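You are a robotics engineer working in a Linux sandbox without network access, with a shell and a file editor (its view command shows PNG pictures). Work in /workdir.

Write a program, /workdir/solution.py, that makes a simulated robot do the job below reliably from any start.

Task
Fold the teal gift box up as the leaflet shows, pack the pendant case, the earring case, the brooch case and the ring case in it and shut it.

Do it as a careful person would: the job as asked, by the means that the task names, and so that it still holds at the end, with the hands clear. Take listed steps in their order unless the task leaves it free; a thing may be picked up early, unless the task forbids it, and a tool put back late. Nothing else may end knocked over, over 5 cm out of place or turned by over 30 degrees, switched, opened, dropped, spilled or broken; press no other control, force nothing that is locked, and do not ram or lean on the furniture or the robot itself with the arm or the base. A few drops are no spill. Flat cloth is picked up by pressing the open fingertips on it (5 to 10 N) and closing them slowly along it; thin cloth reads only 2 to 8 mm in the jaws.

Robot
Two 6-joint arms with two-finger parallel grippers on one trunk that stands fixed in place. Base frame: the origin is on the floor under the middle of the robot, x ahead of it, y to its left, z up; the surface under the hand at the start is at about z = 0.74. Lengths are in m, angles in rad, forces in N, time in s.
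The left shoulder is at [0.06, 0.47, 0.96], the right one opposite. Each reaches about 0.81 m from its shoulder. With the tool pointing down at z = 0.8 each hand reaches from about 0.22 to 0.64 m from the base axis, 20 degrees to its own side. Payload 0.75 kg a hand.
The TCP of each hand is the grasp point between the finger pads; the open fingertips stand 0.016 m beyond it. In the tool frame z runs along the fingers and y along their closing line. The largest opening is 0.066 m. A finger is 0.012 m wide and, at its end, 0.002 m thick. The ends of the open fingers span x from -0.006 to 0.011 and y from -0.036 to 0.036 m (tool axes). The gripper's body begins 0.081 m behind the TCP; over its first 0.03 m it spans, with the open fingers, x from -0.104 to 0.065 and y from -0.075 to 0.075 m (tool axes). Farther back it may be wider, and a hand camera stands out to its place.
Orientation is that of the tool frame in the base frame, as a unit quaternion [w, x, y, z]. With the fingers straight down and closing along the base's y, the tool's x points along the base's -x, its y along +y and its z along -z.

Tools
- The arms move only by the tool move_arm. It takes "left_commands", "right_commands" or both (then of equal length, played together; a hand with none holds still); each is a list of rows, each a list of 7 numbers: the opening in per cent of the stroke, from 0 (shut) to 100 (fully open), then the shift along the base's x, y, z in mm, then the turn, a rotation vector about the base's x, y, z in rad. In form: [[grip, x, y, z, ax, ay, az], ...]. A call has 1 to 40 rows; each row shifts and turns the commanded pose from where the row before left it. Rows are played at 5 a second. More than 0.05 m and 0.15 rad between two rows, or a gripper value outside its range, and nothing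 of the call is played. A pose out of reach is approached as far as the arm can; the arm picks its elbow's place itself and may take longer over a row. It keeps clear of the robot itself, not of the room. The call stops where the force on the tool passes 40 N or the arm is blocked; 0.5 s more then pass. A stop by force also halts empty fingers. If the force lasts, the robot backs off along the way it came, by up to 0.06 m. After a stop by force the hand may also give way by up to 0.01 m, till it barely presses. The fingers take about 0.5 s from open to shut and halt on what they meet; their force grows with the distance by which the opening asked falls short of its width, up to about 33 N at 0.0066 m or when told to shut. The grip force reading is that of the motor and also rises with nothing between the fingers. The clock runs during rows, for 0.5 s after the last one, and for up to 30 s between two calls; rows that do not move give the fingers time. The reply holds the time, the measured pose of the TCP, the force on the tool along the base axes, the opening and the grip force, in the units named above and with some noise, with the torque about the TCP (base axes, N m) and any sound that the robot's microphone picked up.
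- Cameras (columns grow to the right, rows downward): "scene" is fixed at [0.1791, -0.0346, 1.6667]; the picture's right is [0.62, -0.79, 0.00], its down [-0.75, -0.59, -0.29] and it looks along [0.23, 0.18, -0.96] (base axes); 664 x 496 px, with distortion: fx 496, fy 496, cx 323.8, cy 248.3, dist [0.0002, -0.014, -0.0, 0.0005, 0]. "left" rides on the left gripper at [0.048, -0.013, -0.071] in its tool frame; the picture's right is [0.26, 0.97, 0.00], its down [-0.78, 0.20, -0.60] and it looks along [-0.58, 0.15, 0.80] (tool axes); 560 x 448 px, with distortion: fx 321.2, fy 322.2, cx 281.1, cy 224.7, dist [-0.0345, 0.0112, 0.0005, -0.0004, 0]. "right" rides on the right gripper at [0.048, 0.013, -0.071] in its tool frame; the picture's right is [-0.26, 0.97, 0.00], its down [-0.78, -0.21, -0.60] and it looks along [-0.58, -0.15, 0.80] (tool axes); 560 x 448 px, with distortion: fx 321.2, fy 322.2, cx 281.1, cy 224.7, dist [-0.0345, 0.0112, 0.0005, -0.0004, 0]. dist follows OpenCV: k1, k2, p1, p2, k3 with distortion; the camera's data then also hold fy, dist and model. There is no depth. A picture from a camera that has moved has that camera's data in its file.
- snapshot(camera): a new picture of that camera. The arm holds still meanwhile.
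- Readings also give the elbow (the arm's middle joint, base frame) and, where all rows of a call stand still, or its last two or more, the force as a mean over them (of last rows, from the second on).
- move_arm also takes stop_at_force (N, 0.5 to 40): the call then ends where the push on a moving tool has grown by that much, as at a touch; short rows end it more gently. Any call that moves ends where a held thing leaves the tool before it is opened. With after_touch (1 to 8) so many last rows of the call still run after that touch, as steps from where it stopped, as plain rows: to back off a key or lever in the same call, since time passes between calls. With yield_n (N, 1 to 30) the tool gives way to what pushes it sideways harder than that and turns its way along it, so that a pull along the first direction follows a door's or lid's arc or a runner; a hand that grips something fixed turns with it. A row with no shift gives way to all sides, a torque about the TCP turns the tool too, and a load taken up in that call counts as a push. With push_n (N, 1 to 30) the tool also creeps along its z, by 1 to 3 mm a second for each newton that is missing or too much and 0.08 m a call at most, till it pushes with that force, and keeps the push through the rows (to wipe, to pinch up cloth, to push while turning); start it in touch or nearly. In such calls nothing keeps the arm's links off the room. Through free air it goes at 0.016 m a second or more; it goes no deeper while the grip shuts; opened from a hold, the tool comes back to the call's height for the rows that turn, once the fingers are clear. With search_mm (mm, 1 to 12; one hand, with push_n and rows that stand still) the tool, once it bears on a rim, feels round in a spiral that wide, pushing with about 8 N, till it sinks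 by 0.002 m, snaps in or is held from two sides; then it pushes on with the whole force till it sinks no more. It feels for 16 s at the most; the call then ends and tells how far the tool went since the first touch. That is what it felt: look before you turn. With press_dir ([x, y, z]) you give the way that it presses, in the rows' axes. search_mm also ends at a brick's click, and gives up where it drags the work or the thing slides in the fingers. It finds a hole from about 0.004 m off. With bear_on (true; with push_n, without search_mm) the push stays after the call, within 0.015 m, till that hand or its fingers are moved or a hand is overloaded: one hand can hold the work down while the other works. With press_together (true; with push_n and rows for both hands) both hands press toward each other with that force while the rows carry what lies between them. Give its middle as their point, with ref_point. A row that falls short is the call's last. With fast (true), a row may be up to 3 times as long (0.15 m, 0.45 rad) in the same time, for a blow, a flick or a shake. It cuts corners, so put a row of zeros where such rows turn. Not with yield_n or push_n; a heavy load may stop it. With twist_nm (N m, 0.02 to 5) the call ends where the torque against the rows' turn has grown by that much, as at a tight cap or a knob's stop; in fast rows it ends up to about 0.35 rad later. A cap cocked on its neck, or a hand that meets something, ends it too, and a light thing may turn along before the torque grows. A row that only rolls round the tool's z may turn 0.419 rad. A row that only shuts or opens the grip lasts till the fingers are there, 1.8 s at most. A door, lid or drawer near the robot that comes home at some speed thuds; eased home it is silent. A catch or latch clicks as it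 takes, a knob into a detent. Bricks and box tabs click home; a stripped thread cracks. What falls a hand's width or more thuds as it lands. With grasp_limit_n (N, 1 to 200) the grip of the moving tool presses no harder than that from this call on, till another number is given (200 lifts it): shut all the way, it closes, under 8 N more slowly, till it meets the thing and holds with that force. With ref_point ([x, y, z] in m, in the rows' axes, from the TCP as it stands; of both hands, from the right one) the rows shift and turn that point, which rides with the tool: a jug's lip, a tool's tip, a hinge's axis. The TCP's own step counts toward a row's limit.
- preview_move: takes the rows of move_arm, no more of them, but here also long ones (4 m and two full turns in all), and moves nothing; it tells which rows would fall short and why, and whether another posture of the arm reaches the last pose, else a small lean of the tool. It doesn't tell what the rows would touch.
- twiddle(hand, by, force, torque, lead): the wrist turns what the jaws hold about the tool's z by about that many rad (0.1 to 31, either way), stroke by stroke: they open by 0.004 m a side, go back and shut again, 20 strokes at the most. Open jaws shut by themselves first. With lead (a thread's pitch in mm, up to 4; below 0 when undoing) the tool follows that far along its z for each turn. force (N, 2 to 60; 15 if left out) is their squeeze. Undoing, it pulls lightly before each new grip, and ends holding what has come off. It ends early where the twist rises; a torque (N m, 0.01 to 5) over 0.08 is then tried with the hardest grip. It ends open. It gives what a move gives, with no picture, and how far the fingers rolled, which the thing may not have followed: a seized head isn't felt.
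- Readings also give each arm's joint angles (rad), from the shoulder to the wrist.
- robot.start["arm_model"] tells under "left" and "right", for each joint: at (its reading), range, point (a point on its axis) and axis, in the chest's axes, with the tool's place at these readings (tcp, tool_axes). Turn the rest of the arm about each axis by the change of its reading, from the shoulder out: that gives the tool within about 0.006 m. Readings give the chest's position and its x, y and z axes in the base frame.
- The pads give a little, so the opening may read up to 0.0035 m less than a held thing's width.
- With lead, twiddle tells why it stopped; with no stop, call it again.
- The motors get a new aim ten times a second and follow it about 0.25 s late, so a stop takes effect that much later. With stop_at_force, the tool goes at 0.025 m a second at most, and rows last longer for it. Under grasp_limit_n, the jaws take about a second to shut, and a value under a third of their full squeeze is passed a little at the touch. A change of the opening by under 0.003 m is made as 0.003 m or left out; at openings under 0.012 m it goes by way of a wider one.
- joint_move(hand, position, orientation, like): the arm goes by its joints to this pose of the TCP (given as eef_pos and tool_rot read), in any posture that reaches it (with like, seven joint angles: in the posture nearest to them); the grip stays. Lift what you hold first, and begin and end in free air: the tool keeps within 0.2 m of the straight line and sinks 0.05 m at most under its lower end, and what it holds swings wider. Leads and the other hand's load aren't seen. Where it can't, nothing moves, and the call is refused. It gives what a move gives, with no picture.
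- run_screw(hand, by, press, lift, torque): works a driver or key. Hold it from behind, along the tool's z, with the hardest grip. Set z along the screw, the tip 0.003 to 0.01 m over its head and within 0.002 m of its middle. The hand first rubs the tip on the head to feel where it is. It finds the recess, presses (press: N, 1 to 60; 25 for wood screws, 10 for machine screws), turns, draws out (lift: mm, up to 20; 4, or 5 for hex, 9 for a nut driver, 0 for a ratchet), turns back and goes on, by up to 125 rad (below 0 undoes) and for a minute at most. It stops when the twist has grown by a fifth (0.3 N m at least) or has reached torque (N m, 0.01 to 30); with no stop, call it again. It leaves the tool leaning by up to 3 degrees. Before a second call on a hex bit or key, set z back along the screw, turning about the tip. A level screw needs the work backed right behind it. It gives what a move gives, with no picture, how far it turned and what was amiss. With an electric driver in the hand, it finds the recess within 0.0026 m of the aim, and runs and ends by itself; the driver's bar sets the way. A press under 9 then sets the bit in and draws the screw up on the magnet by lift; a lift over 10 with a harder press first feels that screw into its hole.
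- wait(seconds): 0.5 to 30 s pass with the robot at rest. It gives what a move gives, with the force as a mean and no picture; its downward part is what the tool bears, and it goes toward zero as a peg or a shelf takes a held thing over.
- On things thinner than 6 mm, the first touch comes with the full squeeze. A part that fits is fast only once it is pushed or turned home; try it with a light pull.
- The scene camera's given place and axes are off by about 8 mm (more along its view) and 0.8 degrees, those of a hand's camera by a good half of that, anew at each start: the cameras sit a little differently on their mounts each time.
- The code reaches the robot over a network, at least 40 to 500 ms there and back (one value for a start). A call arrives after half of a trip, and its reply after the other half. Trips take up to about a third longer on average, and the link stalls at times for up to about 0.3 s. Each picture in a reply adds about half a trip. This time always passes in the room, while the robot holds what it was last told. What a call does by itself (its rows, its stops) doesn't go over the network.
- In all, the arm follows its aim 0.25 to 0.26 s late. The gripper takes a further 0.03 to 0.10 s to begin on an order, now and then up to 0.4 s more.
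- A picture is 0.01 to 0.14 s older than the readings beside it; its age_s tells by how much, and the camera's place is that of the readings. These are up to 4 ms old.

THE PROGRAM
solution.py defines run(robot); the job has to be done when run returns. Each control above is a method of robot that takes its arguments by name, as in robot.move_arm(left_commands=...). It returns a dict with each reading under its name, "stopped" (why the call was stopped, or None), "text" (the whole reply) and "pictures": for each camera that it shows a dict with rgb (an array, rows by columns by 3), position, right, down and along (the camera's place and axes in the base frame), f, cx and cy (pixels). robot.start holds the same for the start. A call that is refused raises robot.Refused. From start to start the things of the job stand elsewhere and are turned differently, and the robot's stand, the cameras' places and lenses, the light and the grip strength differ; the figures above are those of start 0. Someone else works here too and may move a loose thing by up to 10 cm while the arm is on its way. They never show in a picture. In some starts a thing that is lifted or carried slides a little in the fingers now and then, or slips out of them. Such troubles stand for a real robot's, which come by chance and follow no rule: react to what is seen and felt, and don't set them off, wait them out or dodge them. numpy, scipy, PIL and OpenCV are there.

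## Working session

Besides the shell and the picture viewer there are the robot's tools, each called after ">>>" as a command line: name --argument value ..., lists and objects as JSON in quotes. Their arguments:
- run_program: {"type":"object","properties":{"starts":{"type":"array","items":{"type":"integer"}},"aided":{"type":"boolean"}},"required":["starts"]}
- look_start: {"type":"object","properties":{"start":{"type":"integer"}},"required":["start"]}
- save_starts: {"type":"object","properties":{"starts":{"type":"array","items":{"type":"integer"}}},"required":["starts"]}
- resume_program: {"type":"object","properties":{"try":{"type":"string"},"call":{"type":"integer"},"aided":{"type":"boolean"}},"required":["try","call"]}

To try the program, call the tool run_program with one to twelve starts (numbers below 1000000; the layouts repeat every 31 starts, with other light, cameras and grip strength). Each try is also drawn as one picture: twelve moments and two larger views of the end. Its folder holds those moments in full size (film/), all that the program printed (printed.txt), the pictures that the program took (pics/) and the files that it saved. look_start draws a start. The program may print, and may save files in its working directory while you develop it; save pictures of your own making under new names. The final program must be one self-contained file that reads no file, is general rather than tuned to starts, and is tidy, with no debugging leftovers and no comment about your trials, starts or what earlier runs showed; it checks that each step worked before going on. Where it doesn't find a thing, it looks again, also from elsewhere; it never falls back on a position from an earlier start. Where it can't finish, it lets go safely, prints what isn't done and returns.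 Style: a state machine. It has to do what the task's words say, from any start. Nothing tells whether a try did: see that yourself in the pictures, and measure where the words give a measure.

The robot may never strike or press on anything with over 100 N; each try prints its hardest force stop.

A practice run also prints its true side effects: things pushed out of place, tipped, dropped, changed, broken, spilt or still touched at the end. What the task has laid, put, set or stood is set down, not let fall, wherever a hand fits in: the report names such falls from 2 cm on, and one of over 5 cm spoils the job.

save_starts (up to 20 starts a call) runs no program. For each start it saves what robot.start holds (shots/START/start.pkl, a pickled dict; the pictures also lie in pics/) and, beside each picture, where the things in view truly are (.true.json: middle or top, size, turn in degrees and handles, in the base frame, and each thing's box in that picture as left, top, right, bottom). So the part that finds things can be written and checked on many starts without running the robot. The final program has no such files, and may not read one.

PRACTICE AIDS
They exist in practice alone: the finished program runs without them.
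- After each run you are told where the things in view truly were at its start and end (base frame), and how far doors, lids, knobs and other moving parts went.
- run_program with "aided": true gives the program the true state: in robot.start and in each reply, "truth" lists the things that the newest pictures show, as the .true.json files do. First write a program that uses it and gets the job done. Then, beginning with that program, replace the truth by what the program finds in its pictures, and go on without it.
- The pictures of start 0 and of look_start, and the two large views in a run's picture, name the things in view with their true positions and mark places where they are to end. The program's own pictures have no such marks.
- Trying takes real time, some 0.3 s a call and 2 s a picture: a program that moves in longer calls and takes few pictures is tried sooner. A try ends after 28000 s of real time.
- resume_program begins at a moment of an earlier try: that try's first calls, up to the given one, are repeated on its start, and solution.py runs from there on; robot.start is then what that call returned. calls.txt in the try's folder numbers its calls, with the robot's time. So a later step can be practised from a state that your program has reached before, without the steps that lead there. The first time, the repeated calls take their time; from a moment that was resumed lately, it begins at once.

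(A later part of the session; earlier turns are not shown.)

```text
truly, at the end (base frame, m): teal gift box middle [0.306, 0.17, 0.741], turned 5.0 degrees; teal gift box inside top [0.305, 0.172, 0.743], turned 5.0 degrees; polishing cloth middle [0.408, -0.297, 0.756], its own corners [[0.324, -0.263, 0.741], [0.304, -0.345, 0.742], [0.474, -0.295, 0.741], [0.445, -0.172, 0.741]], 32% lying open; teal gift box back wall middle [0.3, 0.238, 0.762], turned to 87.0 degrees (shut 90.0, open 0.0); teal gift box lid middle [0.305, 0.177, 0.78], turned to 94.7 degrees (shut 90.0, open 0.0); teal gift box right lid wing middle [0.384, 0.182, 0.765], turned to 99.3 degrees (shut 90.0, open 0.0); teal gift box right side middle [0.392, 0.178, 0.762], turned to 89.8 degrees (shut 90.0, open 0.0); folded work t-shirt middle [0.372, 0.691, 0.769], turned -89.0 degrees; folded work t-shirt middle [0.378, 0.683, 0.749], turned -91.0 degrees; teal gift box left lid wing middle [0.225, 0.168, 0.765], turned to 95.7 degrees (shut 90.0, open 0.0); teal gift box left side middle [0.219, 0.163, 0.762], turned to 89.6 degrees (shut 90.0, open 0.0); teal gift box wall top middle [0.311, 0.107, 0.782], turned to 82.5 degrees (shut 90.0, open 0.0); teal gift box lid flap middle [0.31, 0.115, 0.762], turned to 84.8 degrees (shut 90.0, open 0.0); teal gift box inner wall middle [0.311, 0.111, 0.763], turned to 96.4 degrees (shut 90.0, open 0.0); teal gift box front wall middle [0.312, 0.104, 0.762], turned to 89.3 degrees (shut 90.0, open 0.0); teal gift box left front ear middle [0.25, 0.102, 0.762], turned to 89.5 degrees (shut 90.0, open 0.0)
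truly, parts that move: teal gift box left back ear turns from 90 (shut) to 0 (open) degrees: 0 at the start, -5 to 151.7 on the way, 89.3 at the end; teal gift box left lid wing turns from 90 (shut) to 0 (open) degrees: 0 at the start, 0 to 172 on the way, 95.7 at the end; teal gift box back wall turns from 90 (shut) to 0 (open) degrees: -0 at the start, -1 to 90.6 on the way, 87 at the end; teal gift box lid turns from 90 (shut) to 0 (open) degrees: -0 at the start, -0.5 to 94.7 on the way, 94.7 at the end; teal gift box left side turns from 90 (shut) to 0 (open) degrees: 0 at the start, 0 to 138 on the way, 89.6 at the end; teal gift box lid flap turns from 90 (shut) to 0 (open) degrees: 0 at the start, 0 to 120.1 on the way, 84.8 at the end; teal gift box right side turns from 90 (shut) to 0 (open) degrees: 0 at the start, 0 to 144.8 on the way, 89.8 at the end; teal gift box right front ear turns from 90 (shut) to 0 (open) degrees: -0 at the start, -24.4 to 143.7 on the way, 89.5 at the end
The box is folded, packed and shut.

start 206: the program ran to its end; ended at 1834 s after 865 calls; force stops 0; side effects: none; picture: runs/090_start206/film.png
truly, at the start (base frame, m): teal gift box middle [0.369, 0.141, 0.741], turned -85.0 degrees; pendant case middle [0.36, -0.165, 0.752], turned 75.0 degrees; teal gift box inside top [0.37, 0.141, 0.743], turned -85.0 degrees; earring case middle [0.387, -0.087, 0.752], turned 65.0 degrees; brooch case middle [0.285, -0.139, 0.752], turned 68.0 degrees; ring case middle [0.311, -0.062, 0.752], turned 79.0 degrees; teal gift box front wall middle [0.282, 0.133, 0.741], turned to -0.0 degrees (shut 90.0, open 0.0); teal gift box right side middle [0.379, 0.035, 0.741], turned to 0.0 degrees (shut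 90.0, open 0.0); teal gift box right front ear middle [0.291, 0.026, 0.741], turned to -0.0 degrees (shut 90.0, open 0.0); teal gift box back wall middle [0.455, 0.149, 0.741], turned to -0.0 degrees (shut 90.0, open 0.0); teal gift box right back ear middle [0.464, 0.043, 0.741], turned to 0.0 degrees (shut 90.0, open 0.0); order tray middle [0.335, -0.114, 0.744], turned 71.0 degrees; teal gift box left side middle [0.359, 0.247, 0.741], turned to 0.0 degrees (shut 90.0, open 0.0); teal gift box left front ear middle [0.271, 0.238, 0.741], turned to -0.0 degrees (shut 90.0, open 0.0); teal gift box left back ear middle [0.444, 0.255, 0.741], turned to 0.0 degrees (shut 90.0, open 0.0); teal gift box lid middle [0.536, 0.157, 0.741], turned to -0.0 degrees (shut 90.0, open 0.0)
truly, at the end (base frame, m): teal gift box middle [0.307, 0.125, 0.741], turned -36.0 degrees; pendant case middle [0.322, 0.084, 0.751], turned 144.0 degrees; teal gift box inside top [0.308, 0.126, 0.743], turned -36.0 degrees; earring case middle [0.268, 0.129, 0.751], turned -35.0 degrees; brooch case middle [0.285, -0.139, 0.752], turned 68.0 degrees; ring case middle [0.311, -0.062, 0.752], turned 79.0 degrees; teal gift box left lid wing middle [0.331, 0.294, 0.805], turned to 94.4 degrees (shut 90.0, open 0.0); teal gift box lid flap middle [0.431, 0.294, 0.836], turned to 59.8 degrees (shut 90.0, open 0.0); polishing cloth middle [0.458, -0.397, 0.756], its own corners [[0.374, -0.363, 0.741], [0.354, -0.445, 0.742], [0.524, -0.395, 0.741], [0.495, -0.272, 0.741]], 32% lying open; teal gift box lid middle [0.399, 0.251, 0.791], turned to -0.2 degrees (shut 90.0, open 0.0); folded work t-shirt middle [0.422, 0.599, 0.769], turned -87.0 degrees; folded work t-shirt middle [0.427, 0.594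, 0.749], turned -90.0 degrees; teal gift box left back ear middle [0.294, 0.215, 0.762], turned to 86.2 degrees (shut 90.0, open 0.0); teal gift box back wall middle [0.357, 0.193, 0.751], turned to 29.0 degrees (shut 90.0, open 0.0); teal gift box right lid wing middle [0.461, 0.2, 0.805], turned to 98.8 degrees (shut 90.0, open 0.0); teal gift box left side middle [0.237, 0.176, 0.762], turned to 88.8 degrees (shut 90.0, open 0.0)
truly, parts that move: teal gift box front wall turns from 90 (shut) to 0 (open) degrees: -0 at the start, -0.4 to 91.4 on the way, 89.3 at the end; teal gift box right side turns from 90 (shut) to 0 (open) degrees: 0 at the start, 0 to 141.8 on the way, 90.6 at the end; teal gift box right front ear turns from 90 (shut) to 0 (open) degrees: -0 at the start, -16.1 to 150.8 on the way, 89.5 at the end; teal gift box back wall turns from 90 (shut) to 0 (open) degrees: -0 at the start, -1.3 to 29.5 on the way, 29 at the end; teal gift box right back ear turns from 90 (shut) to 0 (open) degrees: 0 at the start, -16.1 to 148.9 on the way, 86.2 at the end; teal gift box left side turns from 90 (shut) to 0 (open) degrees: 0 at the start, 0 to 140.1 on the way, 88.8 at the end; teal gift box left front ear turns from 90 (shut) to 0 (open) degrees: -0 at the start, -8.1 to 141.5 on the way, 89.5 at the end; teal gift box left back ear turns from 90 (shut) to 0 (open) degrees: 0 at the start, -8.4 to 148.7 on the way, 86.2 at the end
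Setback: no hand finds a way to pack the brooch case.
Setback: no hand finds a way to pack the brooch case.
Setback: no hand finds a way to pack the brooch case.
Setback: no hand finds a way to pack the brooch case.
Setback: no hand finds a way to pack the brooch case.
Setback: no hand finds a way to pack the brooch case.
Setback: no hand finds a way to pack the brooch case.
Setback: no hand finds a way to pack the brooch case.
Setback: no hand finds a way to pack the brooch case.
Setback: no hand finds a way to pack the brooch case.
Setback: no hand finds a way to pack the brooch case.
Setback: no hand finds a way to pack the brooch case.
Setback: no hand finds a way to pack the brooch case.
Setback: no hand finds a way to pack the brooch case.
Setback: no hand finds a way to pack the brooch case.
Setback: no hand finds a way to pack the brooch case.
Setback: no hand finds a way to pack the brooch case.
Setback: no hand finds a way to pack the brooch case.
Setback: no hand finds a way to pack the brooch case.
Setback: no hand finds a way to pack the brooch case.
Setback: no hand finds a way to pack the brooch case.
Setback: no hand finds a way to pack the brooch case.
Not done: packing the brooch case, packing the ring case, seeing the lid shut (no hand finds a way to pack the brooch case).

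start 207: the program ran to its end; ended at 1562 s after 697 calls; force stops 1, the hardest at 40 N; side effects: none; picture: runs/090_start207/film.png
truly, at the start (base frame, m): teal gift box middle [0.378, 0.123, 0.741], turned -117.0 degrees; pendant case middle [0.566, -0.16, 0.752], turned 169.0 degrees; teal gift box inside top [0.379, 0.122, 0.743], turned -117.0 degrees; earring case middle [0.487, -0.139, 0.752], turned 159.0 degrees; brooch case middle [0.545, -0.237, 0.752], turned 162.0 degrees; ring case middle [0.466, -0.216, 0.752], turned 173.0 degrees; teal gift box right side middle [0.33, 0.028, 0.741], turned to 0.0 degrees (shut 90.0, open 0.0); teal gift box front wall middle [0.3, 0.162, 0.741], turned to -0.0 degrees (shut 90.0, open 0.0); order tray middle [0.517, -0.188, 0.744], turned 165.0 degrees; teal gift box right back ear middle [0.407, -0.011, 0.741], turned to 0.0 degrees (shut 90.0, open 0.0); teal gift box back wall middle [0.455, 0.084, 0.741], turned to -0.0 degrees (shut 90.0, open 0.0); teal gift box wall top middle [0.279, 0.173, 0.741], turned to -0.0 degrees (shut 90.0, open 0.0); teal gift box inner wall middle [0.259, 0.183, 0.741], turned to -0.0 degrees (shut 90.0, open 0.0); teal gift box right lid wing middle [0.487, -0.04, 0.741], turned to 0.0 degrees (shut 90.0, open 0.0); teal gift box left side middle [0.426, 0.218, 0.741], turned to 0.0 degrees (shut 90.0, open 0.0); teal gift box left front ear middle [0.347, 0.258, 0.741], turned to -0.0 degrees (shut 90.0, open 0.0)
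truly, at the end (base frame, m): teal gift box inside top [0.337, 0.043, 0.743], turned -41.0 degrees; folded work t-shirt middle [0.472, 0.541, 0.769], turned -89.0 degrees; polishing cloth middle [0.508, -0.447, 0.756], its own corners [[0.424, -0.413, 0.741], [0.404, -0.495, 0.742], [0.574, -0.445, 0.741], [0.545, -0.322, 0.741]], 32% lying open; folded work t-shirt middle [0.478, 0.533, 0.749], turned -91.0 degrees; order tray middle [0.517, -0.189, 0.744], turned 165.0 degrees; teal gift box left lid wing middle [0.278, 0.099, 0.764], turned to 93.9 degrees (shut 90.0, open 0.0); teal gift box left side middle [0.271, 0.099, 0.762], turned to 89.6 degrees (shut 90.0, open 0.0); teal gift box back wall middle [0.38, 0.092, 0.762], turned to 87.1 degrees (shut 90.0, open 0.0); teal gift box lid middle [0.34, 0.047, 0.779], turned to 95.6 degrees (shut 90.0, open 0.0); teal gift box wall top middle [0.294, -0.006, 0.782], turned to 89.1 degrees (shut 90.0, open 0.0); teal gift box right side middle [0.4, -0.015, 0.762], turned to 91.6 degrees (shut 90.0, open 0.0); teal gift box front wall middle [0.292, -0.009, 0.762], turned to 89.2 degrees (shut 90.0, open 0.0); teal gift box inner wall middle [0.296, -0.003, 0.762], turned to 89.9 degrees (shut 90.0, open 0.0); teal gift box lid flap middle [0.299, 0.0, 0.76], turned to 83.8 degrees (shut 90.0, open 0.0)
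truly, parts that move: teal gift box right side turns from 90 (shut) to 0 (open) degrees: 0 at the start, 0 to 143.9 on the way, 91.6 at the end; teal gift box front wall turns from 90 (shut) to 0 (open) degrees: -0 at the start, -0.1 to 90.7 on the way, 89.2 at the end; teal gift box right back ear turns from 90 (shut) to 0 (open) degrees: 0 at the start, -21.8 to 151.3 on the way, 89.4 at the end; teal gift box back wall turns from 90 (shut) to 0 (open) degrees: -0 at the start, -0.4 to 90.6 on the way, 87.1 at the end; teal gift box wall top turns from 90 (shut) to 0 (open) degrees: -0 at the start, -0 to 90.8 on the way, 89.1 at the end; teal gift box inner wall turns from 90 (shut) to 0 (open) degrees: -0 at the start, -1 to 122.4 on the way, 89.9 at the end; teal gift box right lid wing turns from 90 (shut) to 0 (open) degrees: 0 at the start, 0 to 172 on the way, 100.1 at the end; teal gift box left side turns from 90 (shut) to 0 (open) degrees: 0 at the start, 0 to 141.7 on the way, 89.6 at the end
Setback: the left hand was stopped: stopped in row 1 (left hand): the force on the tool passed its limit at 40 N (the readings are from after the stop); the commanded pose is now the measured one.
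The box is folded, packed and shut.

start 208: the program ran to its end; ended at 1806 s after 808 calls; force stops 0; side effects: none; picture: runs/090_start208/film.png
truly, at the start (base frame, m): teal gift box middle [0.454, 0.251, 0.741], turned 3.0 degrees; pendant case middle [0.343, -0.019, 0.752], turned -78.0 degrees; teal gift box inside top [0.454, 0.253, 0.743], turned 3.0 degrees; earring case middle [0.354, -0.1, 0.752], turned -88.0 degrees; brooch case middle [0.422, -0.008, 0.752], turned -85.0 degrees; ring case middle [0.433, -0.089, 0.752], turned -74.0 degrees; teal gift box left side middle [0.348, 0.246, 0.741], turned to 0.0 degrees (shut 90.0, open 0.0); order tray middle [0.388, -0.053, 0.744], turned -82.0 degrees; teal gift box left back ear middle [0.344, 0.332, 0.741], turned to 0.0 degrees (shut 90.0, open 0.0); teal gift box left front ear middle [0.352, 0.158, 0.741], turned to -0.0 degrees (shut 90.0, open 0.0); teal gift box back wall middle [0.45, 0.338, 0.741], turned to -0.0 degrees (shut 90.0, open 0.0); teal gift box front wall middle [0.459, 0.165, 0.741], turned to -0.0 degrees (shut 90.0, open 0.0); teal gift box wall top middle [0.46, 0.141, 0.741], turned to -0.0 degrees (shut 90.0, open 0.0); teal gift box left lid wing middle [0.349, 0.417, 0.741], turned to 0.0 degrees (shut 90.0, open 0.0); teal gift box inner wall middle [0.461, 0.118, 0.741], turned to 0.0 degrees (shut 90.0, open 0.0); teal gift box lid middle [0.446, 0.419, 0.741], turned to 0.0 degrees (shut 90.0, open 0.0)
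truly, at the end (base frame, m): teal gift box middle [0.374, 0.153, 0.741], turned 2.0 degrees; teal gift box inside top [0.374, 0.155, 0.743], turned 2.0 degrees; polishing cloth middle [0.458, -0.297, 0.756], its own corners [[0.374, -0.263, 0.741], [0.354, -0.345, 0.742], [0.524, -0.295, 0.741], [0.495, -0.172, 0.741]], 32% lying open; teal gift box back wall middle [0.372, 0.221, 0.762], turned to 86.9 degrees (shut 90.0, open 0.0); teal gift box lid middle [0.374, 0.16, 0.78], turned to 94.1 degrees (shut 90.0, open 0.0); teal gift box left lid wing middle [0.294, 0.156, 0.766], turned to 100.0 degrees (shut 90.0, open 0.0); teal gift box left side middle [0.288, 0.151, 0.762], turned to 91.2 degrees (shut 90.0, open 0.0); folded work t-shirt middle [0.422, 0.691, 0.769], turned -89.0 degrees; folded work t-shirt middle [0.428, 0.683, 0.749], turned -91.0 degrees; teal gift box right lid wing middle [0.454, 0.16, 0.766], turned to 95.8 degrees (shut 90.0, open 0.0); teal gift box right side middle [0.46, 0.155, 0.762], turned to 89.6 degrees (shut 90.0, open 0.0); teal gift box lid flap middle [0.375, 0.098, 0.764], turned to 85.3 degrees (shut 90.0, open 0.0); teal gift box wall top middle [0.376, 0.089, 0.782], turned to 83.3 degrees (shut 90.0, open 0.0); teal gift box inner wall middle [0.375, 0.093, 0.763], turned to 95.6 degrees (shut 90.0, open 0.0); teal gift box front wall middle [0.376, 0.086, 0.762], turned to 89.3 degrees (shut 90.0, open 0.0); order tray middle [0.388, -0.053, 0.744], turned -82.0 degrees
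truly, parts that move: teal gift box left side turns from 90 (shut) to 0 (open) degrees: 0 at the start, 0 to 140.1 on the way, 91.2 at the end; teal gift box left back ear turns from 90 (shut) to 0 (open) degrees: 0 at the start, -8.2 to 152 on the way, 89.4 at the end; teal gift box left front ear turns from 90 (shut) to 0 (open) degrees: -0 at the start, -2.2 to 151.4 on the way, 89.5 at the end; teal gift box back wall turns from 90 (shut) to 0 (open) degrees: -0 at the start, -1.1 to 90.6 on the way, 86.9 at the end; teal gift box front wall turns from 90 (shut) to 0 (open) degrees: -0 at the start, -1.7 to 90.7 on the way, 89.3 at the end; teal gift box wall top turns from 90 (shut) to 0 (open) degrees: -0 at the start, -0.4 to 83.8 on the way, 83.3 at the end; teal gift box left lid wing turns from 90 (shut) to 0 (open) degrees: 0 at the start, 0 to 172 on the way, 100 at the end; teal gift box inner wall turns from 90 (shut) to 0 (open) degrees: 0 at the start, -1.2 to 122.1 on the way, 95.6 at the end
Setback: the earring case has moved.
Setback: the fingers missed the earring case.
The box is folded, packed and shut.

start 209: the program ran to its end; ended at 1552 s after 723 calls; force stops 0; side effects: none; picture: runs/090_start209/film.png
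truly, at the start (base frame, m): teal gift box middle [0.401, 0.128, 0.741], turned -123.0 degrees; pendant case middle [0.419, -0.163, 0.752], turned -89.0 degrees; teal gift box inside top [0.403, 0.127, 0.743], turned -123.0 degrees; earring case middle [0.415, -0.245, 0.752], turned -99.0 degrees; brooch case middle [0.499, -0.167, 0.752], turned -96.0 degrees; ring case middle [0.495, -0.249, 0.752], turned -85.0 degrees; order tray middle [0.457, -0.205, 0.744], turned -93.0 degrees; teal gift box front wall middle [0.329, 0.175, 0.741], turned to -0.0 degrees (shut 90.0, open 0.0); teal gift box right side middle [0.344, 0.039, 0.741], turned to 0.0 degrees (shut 90.0, open 0.0); teal gift box right front ear middle [0.27, 0.087, 0.741], turned to -0.0 degrees (shut 90.0, open 0.0); teal gift box wall top middle [0.309, 0.188, 0.741], turned to -0.0 degrees (shut 90.0, open 0.0); teal gift box inner wall middle [0.29, 0.2, 0.741], turned to 0.0 degrees (shut 90.0, open 0.0); polishing cloth middle [0.458, -0.447, 0.756], its own corners [[0.374, -0.413, 0.741], [0.354, -0.495, 0.742], [0.524, -0.445, 0.741], [0.495, -0.322, 0.741]], 32% lying open; teal gift box back wall middle [0.474, 0.081, 0.741], turned to -0.0 degrees (shut 90.0, open 0.0); teal gift box right back ear middle [0.416, -0.008, 0.741], turned to 0.0 degrees (shut 90.0, open 0.0); teal gift box left side middle [0.459, 0.218, 0.741], turned to 0.0 degrees (shut 90.0, open 0.0)
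truly, at the end (base frame, m): teal gift box inside top [0.424, 0.065, 0.743], turned -22.0 degrees; folded work t-shirt middle [0.422, 0.541, 0.769], turned -89.0 degrees; polishing cloth middle [0.458, -0.447, 0.756], its own corners [[0.374, -0.413, 0.741], [0.354, -0.495, 0.742], [0.524, -0.445, 0.741], [0.495, -0.322, 0.741]], 32% lying open; folded work t-shirt middle [0.428, 0.533, 0.749], turned -91.0 degrees; order tray middle [0.457, -0.205, 0.744], turned -93.0 degrees; teal gift box back wall middle [0.449, 0.126, 0.762], turned to 87.0 degrees (shut 90.0, open 0.0); teal gift box left lid wing middle [0.351, 0.098, 0.765], turned to 95.2 degrees (shut 90.0, open 0.0); teal gift box left side middle [0.343, 0.096, 0.762], turned to 89.6 degrees (shut 90.0, open 0.0); teal gift box lid middle [0.426, 0.07, 0.78], turned to 94.8 degrees (shut 90.0, open 0.0); teal gift box lid flap middle [0.403, 0.012, 0.762], turned to 84.7 degrees (shut 90.0, open 0.0); teal gift box wall top middle [0.4, 0.004, 0.782], turned to 80.0 degrees (shut 90.0, open 0.0); teal gift box inner wall middle [0.401, 0.008, 0.763], turned to 98.9 degrees (shut 90.0, open 0.0); teal gift box front wall middle [0.399, 0.001, 0.762], turned to 89.4 degrees (shut 90.0, open 0.0)
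truly, parts that move: teal gift box front wall turns from 90 (shut) to 0 (open) degrees: -0 at the start, -0.1 to 90.7 on the way, 89.4 at the end; teal gift box right side turns from 90 (shut) to 0 (open) degrees: 0 at the start, 0 to 142.8 on the way, 91.1 at the end; teal gift box right front ear turns from 90 (shut) to 0 (open) degrees: -0 at the start, -19 to 149 on the way, 89.5 at the end; teal gift box wall top turns from 90 (shut) to 0 (open) degrees: -0 at the start, -0 to 80.5 on the way, 80 at the end; teal gift box inner wall turns from 90 (shut) to 0 (open) degrees: 0 at the start, -1.3 to 123.3 on the way, 98.9 at the end; teal gift box back wall turns from 90 (shut) to 0 (open) degrees: -0 at the start, -0.3 to 90.6 on the way, 87 at the end; teal gift box right back ear turns from 90 (shut) to 0 (open) degrees: 0 at the start, -19 to 147.1 on the way, 89.3 at the end; teal gift box left side turns from 90 (shut) to 0 (open) degrees: 0 at the start, 0 to 139.9 on the way, 89.6 at the end
The box is folded, packed and shut.

start 210: the program ran to its end; ended at 1610 s after 727 calls; force stops 0; side effects: none; picture: runs/090_start210/film.png
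truly, at the start (base frame, m): teal gift box middle [0.387, 0.109, 0.741], turned -9.0 degrees; pendant case middle [0.384, -0.127, 0.752], turned -80.0 degrees; teal gift box inside top [0.387, 0.111, 0.743], turned -9.0 degrees; earring case middle [0.392, -0.208, 0.752], turned -90.0 degrees; brooch case middle [0.464, -0.119, 0.752], turned -87.0 degrees; ring case middle [0.472, -0.201, 0.752], turned -76.0 degrees; order tray middle [0.428, -0.163, 0.744], turned -84.0 degrees; polishing cloth middle [0.458, -0.397, 0.756], its own corners [[0.374, -0.363, 0.741], [0.354, -0.445, 0.742], [0.524, -0.395, 0.741], [0.495, -0.272, 0.741]], 32% lying open; teal gift box left front ear middle [0.269, 0.038, 0.741], turned to -0.0 degrees (shut 90.0, open 0.0); teal gift box left side middle [0.282, 0.125, 0.741], turned to 0.0 degrees (shut 90.0, open 0.0); teal gift box front wall middle [0.374, 0.024, 0.741], turned to -0.0 degrees (shut 90.0, open 0.0); teal gift box wall top middle [0.371, 0.0, 0.741], turned to -0.0 degrees (shut 90.0, open 0.0); teal gift box inner wall middle [0.367, -0.022, 0.741], turned to 0.0 degrees (shut 90.0, open 0.0); teal gift box left back ear middle [0.295, 0.21, 0.741], turned to 0.0 degrees (shut 90.0, open 0.0); teal gift box right front ear middle [0.479, 0.006, 0.741], turned to -0.0 degrees (shut 90.0, open 0.0); teal gift box back wall middle [0.4, 0.195, 0.741], turned to -0.0 degrees (shut 90.0, open 0.0)
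truly, at the end (base frame, m): teal gift box middle [0.329, 0.034, 0.741], turned -44.0 degrees; polishing cloth middle [0.458, -0.397, 0.756], its own corners [[0.374, -0.363, 0.741], [0.354, -0.445, 0.742], [0.524, -0.395, 0.741], [0.495, -0.272, 0.741]], 32% lying open; folded work t-shirt middle [0.422, 0.591, 0.769], turned -89.0 degrees; folded work t-shirt middle [0.428, 0.583, 0.749], turned -91.0 degrees; teal gift box left back ear middle [0.328, 0.124, 0.761], turned to 89.3 degrees (shut 90.0, open 0.0); order tray middle [0.428, -0.163, 0.744], turned -84.0 degrees; teal gift box left lid wing middle [0.275, 0.094, 0.764], turned to 96.2 degrees (shut 90.0, open 0.0); teal gift box left side middle [0.267, 0.095, 0.762], turned to 89.6 degrees (shut 90.0, open 0.0); teal gift box back wall middle [0.377, 0.082, 0.762], turned to 87.0 degrees (shut 90.0, open 0.0); teal gift box lid middle [0.334, 0.039, 0.779], turned to 95.1 degrees (shut 90.0, open 0.0); teal gift box right side middle [0.391, -0.026, 0.762], turned to 91.0 degrees (shut 90.0, open 0.0); teal gift box wall top middle [0.285, -0.011, 0.782], turned to 83.6 degrees (shut 90.0, open 0.0); teal gift box front wall middle [0.282, -0.014, 0.762], turned to 89.3 degrees (shut 90.0, open 0.0); teal gift box inner wall middle [0.287, -0.009, 0.763], turned to 95.3 degrees (shut 90.0, open 0.0)
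truly, parts that move: teal gift box left front ear turns from 90 (shut) to 0 (open) degrees: -0 at the start, -13.4 to 145.8 on the way, 89.5 at the end; teal gift box left side turns from 90 (shut) to 0 (open) degrees: 0 at the start, 0 to 142.7 on the way, 89.6 at the end; teal gift box front wall turns from 90 (shut) to 0 (open) degrees: -0 at the start, -0.1 to 90.7 on the way, 89.3 at the end; teal gift box wall top turns from 90 (shut) to 0 (open) degrees: -0 at the start, -0.3 to 85.2 on the way, 83.6 at the end; teal gift box inner wall turns from 90 (shut) to 0 (open) degrees: 0 at the start, -1.2 to 123.3 on the way, 95.3 at the end; teal gift box left back ear turns from 90 (shut) to 0 (open) degrees: 0 at the start, -13.7 to 151.1 on the way, 89.3 at the end; teal gift box right front ear turns from 90 (shut) to 0 (open) degrees: -0 at the start, -22 to 149.5 on the way, 89.5 at the end; teal gift box back wall turns from 90 (shut) to 0 (open) degrees: -0 at the start, -0.5 to 90.6 on the way, 87 at the end
The box is folded, packed and shut.

start 211: the program ran to its end; ended at 1631 s after 767 calls; force stops 0; side effects: none; picture: runs/090_start211/film.png
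truly, at the start (base frame, m): teal gift box middle [0.345, 0.156, 0.741], turned -69.0 degrees; pendant case middle [0.459, -0.072, 0.752], turned -154.0 degrees; teal gift box inside top [0.346, 0.157, 0.743], turned -69.0 degrees; earring case middle [0.383, -0.102, 0.752], turned -164.0 degrees; brooch case middle [0.488, -0.146, 0.752], turned -161.0 degrees; ring case middle [0.412, -0.176, 0.752], turned -150.0 degrees; order tray middle [0.436, -0.124, 0.744], turned -158.0 degrees; teal gift box front wall middle [0.264, 0.125, 0.741], turned to -0.0 degrees (shut 90.0, open 0.0); teal gift box wall top middle [0.242, 0.116, 0.741], turned to -0.0 degrees (shut 90.0, open 0.0); teal gift box right front ear middle [0.301, 0.025, 0.741], turned to -0.0 degrees (shut 90.0, open 0.0); teal gift box right side middle [0.383, 0.057, 0.741], turned to 0.0 degrees (shut 90.0, open 0.0); teal gift box back wall middle [0.425, 0.188, 0.741], turned to -0.0 degrees (shut 90.0, open 0.0); teal gift box inner wall middle [0.22, 0.108, 0.741], turned to 0.0 degrees (shut 90.0, open 0.0); teal gift box left side middle [0.306, 0.256, 0.741], turned to 0.0 degrees (shut 90.0, open 0.0); polishing cloth middle [0.458, -0.397, 0.756], its own corners [[0.374, -0.363, 0.741], [0.354, -0.445, 0.742], [0.524, -0.395, 0.741], [0.495, -0.272, 0.741]], 32% lying open; teal gift box left front ear middle [0.224, 0.224, 0.741], turned to -0.0 degrees (shut 90.0, open 0.0)
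truly, at the end (base frame, m): teal gift box middle [0.382, 0.1, 0.741], turned 1.0 degrees; teal gift box inside top [0.382, 0.102, 0.743], turned 1.0 degrees; polishing cloth middle [0.458, -0.397, 0.756], its own corners [[0.374, -0.363, 0.741], [0.354, -0.445, 0.742], [0.524, -0.395, 0.741], [0.495, -0.272, 0.741]], 32% lying open; folded work t-shirt middle [0.428, 0.583, 0.749], turned -91.0 degrees; teal gift box back wall middle [0.381, 0.168, 0.762], turned to 87.4 degrees (shut 90.0, open 0.0); teal gift box lid middle [0.382, 0.107, 0.779], turned to 94.9 degrees (shut 90.0, open 0.0); order tray middle [0.436, -0.124, 0.744], turned -158.0 degrees; teal gift box left lid wing middle [0.301, 0.103, 0.764], turned to 92.2 degrees (shut 90.0, open 0.0); teal gift box left side middle [0.295, 0.098, 0.762], turned to 89.5 degrees (shut 90.0, open 0.0); teal gift box right lid wing middle [0.462, 0.106, 0.764], turned to 98.1 degrees (shut 90.0, open 0.0); teal gift box right side middle [0.468, 0.102, 0.762], turned to 90.4 degrees (shut 90.0, open 0.0); teal gift box lid flap middle [0.383, 0.045, 0.761], turned to 84.6 degrees (shut 90.0, open 0.0); teal gift box wall top middle [0.383, 0.036, 0.782], turned to 83.0 degrees (shut 90.0, open 0.0); teal gift box left front ear middle [0.322, 0.035, 0.762], turned to 89.5 degrees (shut 90.0, open 0.0); teal gift box inner wall middle [0.383, 0.04, 0.763], turned to 95.9 degrees (shut 90.0, open 0.0); teal gift box front wall middle [0.383, 0.033, 0.762], turned to 89.3 degrees (shut 90.0, open 0.0)
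truly, parts that move: teal gift box front wall turns from 90 (shut) to 0 (open) degrees: -0 at the start, -1.9 to 90.8 on the way, 89.3 at the end; teal gift box wall top turns from 90 (shut) to 0 (open) degrees: -0 at the start, -0.3 to 84.2 on the way, 83 at the end; teal gift box right front ear turns from 90 (shut) to 0 (open) degrees: -0 at the start, -19.9 to 146 on the way, 89.5 at the end; teal gift box right side turns from 90 (shut) to 0 (open) degrees: 0 at the start, 0 to 143.1 on the way, 90.4 at the end; teal gift box back wall turns from 90 (shut) to 0 (open) degrees: -0 at the start, -0.9 to 90.6 on the way, 87.4 at the end; teal gift box inner wall turns from 90 (shut) to 0 (open) degrees: 0 at the start, -1.1 to 122.8 on the way, 95.9 at the end; teal gift box left side turns from 90 (shut) to 0 (open) degrees: 0 at the start, 0 to 139.6 on the way, 89.5 at the end; teal gift box left front ear turns from 90 (shut) to 0 (open) degrees: -0 at the start, -0.5 to 152.9 on the way, 89.5 at the end
The box is folded, packed and shut.
```

```bash
cd /workdir; tail -62 runs/090_start202/calls.txt | awk '{printf "%s:%s:%s ", $1,$2,substr($4,1,4)}'; echo; ls runs/090_start202/pics/*.png | tail -12; ls runs/090_start202/film; cat > m.py <<'EOF'
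import cv2,numpy as np,sys,glob,os
d,n=sys.argv[1],int(sys.argv[2])
fs=sorted(glob.glob('/workdir/runs/%s/pics/*.png'%d),key=lambda f:int(os.path.basename(f).split('_')[0]))[-n:]
ims=[]
for f in fs:
    im=cv2.resize(cv2.imread(f),(440,350)); cv2.putText(im,os.path.basename(f)[:-4],(5,20),0,0.7,(0,255,255),2); ims.append(im)
while len(ims)%4: ims.append(ims[0]*0)
cv2.imwrite('/workdir/m.png',np.vstack([np.hstack(ims[i:i+4]) for i in range(0,len(ims),4)]))
EOF
python3 m.py 090_start202 8
```

```text
700:1592.1:move 701:1593.4:move 702:1595.0:move 703:1599.1:move 704:1599.3:snap 705:1601.1:move 706:1601.3:snap 707:1603.0:move 708:1603.2:snap 709:1604.3:move 710:1605.1:move 711:1606.0:move 712:1608.5:move 713:1609.6:move 714:1611.0:move 715:1612.9:move 716:1616.2:move 717:1616.4:snap 718:1620.0:move 719:1620.1:snap 720:1621.4:move 721:1623.2:move 722:1624.3:move 723:1625.2:move 724:1626.1:move 725:1628.8:move 726:1629.9:move 727:1633.0:move 728:1640.5:move 729:1644.5:move 730:1645.9:move 731:1646.1:snap 732:1648.4:move 733:1649.4:move 734:1650.3:move 735:1651.2:move 736:1652.3:move 737:1653.4:move 738:1654.6:move 739:1655.5:move 740:1656.4:move 741:1657.4:move 742:1659.0:move 743:1660.4:move 744:1661.8:move 745:1663.4:move 746:1665.5:move 747:1668.0:move 748:1671.3:move 749:1672.4:move 750:1675.2:move 751:1675.3:snap 752:1696.8:move 753:1701.1:move 754:1701.3:snap 755:1716.9:move 756:1717.1:snap 757:1725.2:move 758:1727.5:move 759:1727.7:snap 760:1743.8:move 761:1744.0:snap 
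runs/090_start202/pics/750_right.png
runs/090_start202/pics/758_right.png
runs/090_start202/pics/760_right.png
runs/090_start202/pics/762_right.png
runs/090_start202/pics/771_right.png
runs/090_start202/pics/773_right.png
runs/090_start202/pics/785_right.png
runs/090_start202/pics/806_left.png
runs/090_start202/pics/809_right.png
runs/090_start202/pics/811_left.png
runs/090_start202/pics/814_right.png
runs/090_start202/pics/816_scene.png
00_0s.png
01_92s.png
02_144s.png
03_278s.png
04_553s.png
05_822s.png
06_983s.png
07_1259s.png
08_1425s.png
09_1552s.png
10_1583s.png
11_1744s.png
```

View /workdir/m.png

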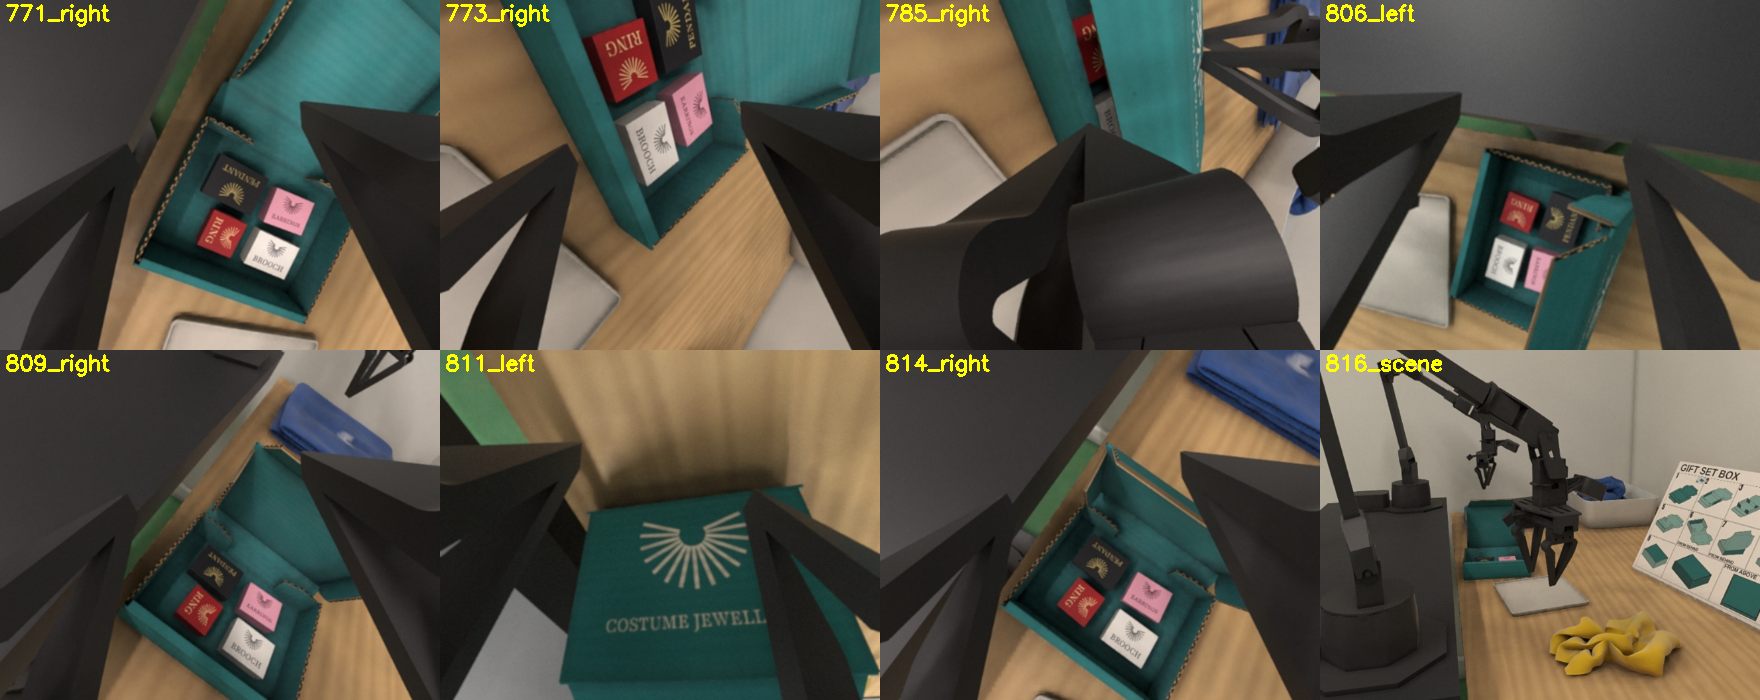

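```bash
cd /workdir; wc -l src/*.py; cat src/h_job.py
```

```text
   361 src/a_geom.py
   497 src/b_vision.py
   301 src/c_motion.py
   361 src/d_plan.py
   264 src/e_strokes.py
   264 src/f_acts.py
   536 src/g_steps.py
   166 src/h_job.py
  2750 total


# ---------------------------------------------------------------- the job

class Job:
    """The state machine. Each state is a method that returns the next one."""

    TRIES, SETBACKS = 7, 22                    # how often one step is tried, and how many troubles are borne in all
    HAULS = 10                                 # how often the box is slid for one step

    def __init__(self, robot):
        self.rig = Rig(robot)
        self.plan, self.aims, self.tries, self.troubles = None, [], Counter(), []
        self.calibrated, self.tips_seen, self.done = False, set(), False

    def run(self):
        state = self.find
        while state:
            try:
                state = state()
            except (Trouble, self.rig.robot.Refused) as trouble:
                print(f"Setback: {trouble}.")
                self.troubles.append(str(trouble))
                if state == self.give_up:
                    break
                state = self.recover if len(self.troubles) < self.SETBACKS else self.give_up
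        self.report()

    def find(self):
        """Find the flat blank, and learn from looking at it how the arms and the cameras truly stand."""
        rig, belief = self.rig, self.rig.belief
        pictures = [rig.picture(camera, None if self.troubles else rig.robot.start) for camera in (*SIDES, "scene")]
        for side, picture in zip(SIDES, pictures):
            self.see_tips(picture)
            rig.anchor(side)
        belief.guess("place", find_blank(belief, pictures), [0.02, 0.02, 0.06])
        if not any([belief.fit_box(picture) for picture in pictures]):
            raise Trouble("the blank is not to be seen")
        rig.room.see(belief, pictures[2])
        spot_cases(rig, pictures[2], CASES)
        pictures = []
        for side in SIDES[::-1]:
            for picture in survey(rig, side, 5):
                self.see_tips(picture)
                if take_in(belief, picture) is not None:
                    pictures.append(picture)
        if len(self.tips_seen) < 2 or len(pictures) < 6:
            raise Trouble("the blank and the fingers do not show well enough")
        for picture in pictures:
            rig.room.see(belief, picture)
        spot_cases(rig, overlook(rig), CASES)
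        self.calibrated = True
        for name in CASES:
            if name not in rig.room.cases:
                locate(rig, name)
        return self.choose

    def see_tips(self, picture):
        if picture.camera not in self.tips_seen and self.rig.belief.fit_tips(picture):
            self.tips_seen.add(picture.camera)

    def open_steps(self):
        """The makers of the tasks that may come next."""
        rig, angles = self.rig, self.rig.belief.angles()
        loose = [name for name in CASES if name not in rig.belief.packed]
        if is_down(angles) and not loose:
            return [] if rig.lid_pressed else [partial(seating, angles)]
        steps = folding_steps(angles) or repacking(rig)
        if steps:
            return steps
        if loose:
            locate(rig, loose[0])
            return self.open_steps() if loose[0] in rig.belief.packed else [partial(packing, rig, loose[0])]
        return [partial(shutting, angles)]

    def choose(self):
        """Pick the next step and the way to do it; slide the box first if the arms cannot do it where it lies."""
        steps = self.open_steps()
        if not steps:
            return self.finish
        self.plan, way = plan_any(self.rig, steps, self.aims)
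        if way:
            overlook(self.rig)
            self.plan, way = plan_any(self.rig, steps, self.aims)
        if not way:
            return self.perform
        self.aims.append(placed(way[-1]))
        if len(self.aims) > self.HAULS:
            self.troubles.append("the box cannot be brought into reach")
            return self.give_up
        haul(self.rig, way)
        return self.choose

    def perform(self):
        rig, plan, task, self.aims = self.rig, self.plan, self.plan.task, []
        self.tries[task.name] += 1
        if self.tries[task.name] > self.TRIES:
            self.troubles.append(f"it did not work to {task.name}")
            return self.give_up
        for side, stroke in [(plan.side, plan.stroke)] + [(OTHER[plan.side], hold) for hold in plan.holds]:
            rig.tried[task.name].append((side, rig.solve(side, rig.belief.box() @ stroke.poses[-1])))
        task.perform(rig, plan)
        return self.check

    def check(self):
        """See what the step has done to the creases; the next choice goes by that."""
        if self.plan.task.creases:
            self.rig.belief.disturb(2 * MM, 3 * DEG)
            self.examine()
        return self.choose

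    def examine(self):
        belief, plan = self.rig.belief, self.plan
        examine(self.rig, [name for name in plan.task.creases if name not in belief.locked], plan.side)
        if is_latched(belief.angles()):
            belief.lock_front()

    def let_go(self):
        """Open the fingers and draw them off, the box being held down meanwhile if it was."""
        rig, holder = self.rig, self.rig.holder
        for side in SIDES:
            rig.anchor(side)
        if holder:
            rig.move(holder, Key(rig.aim(holder), 0.0, -HOLD * EZ))
        for side in sorted(SIDES, key=lambda side: side == holder):
            try:
                if side == holder:
                    unpress(rig, side)
                elif gap(rig.aim(side), parking(side))[0] > 0.02:
                    rig.grip(side, min(rig.hands[side].width + 0.026, STROKE), grasp_limit_n=200)
                    rig.back_off(side, 0.06)
            except NoWay:
                rig.rise(side)
        park(rig, *SIDES)
        for side in SIDES:
            rig.anchor(side)

    def recover(self):
        """Get the hands clear and see afresh how things stand."""
        self.let_go()
        if not self.calibrated:
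            return self.find
        self.rig.belief.disturb(8 * MM, 7 * DEG)
        overlook(self.rig)
        if self.plan:
            self.examine()
        return self.choose

    def finish(self):
        park(self.rig, *SIDES)
        self.done = True

    def give_up(self):
        self.let_go()

    def report(self):
        angles = self.rig.belief.angles()
        undone = ["folding the box"] * bool(folding_steps(angles))
        undone += [f"packing the {name}" for name in CASES if name not in self.rig.belief.packed]
        reason = "".join(f" ({trouble})" for trouble in self.troubles[-1:])
        print("The box is folded, packed and shut." if self.done
              else f"Not done: {', '.join(undone + ['seeing the lid shut'])}{reason}.")


def run(robot):
    Job(robot).run()
```

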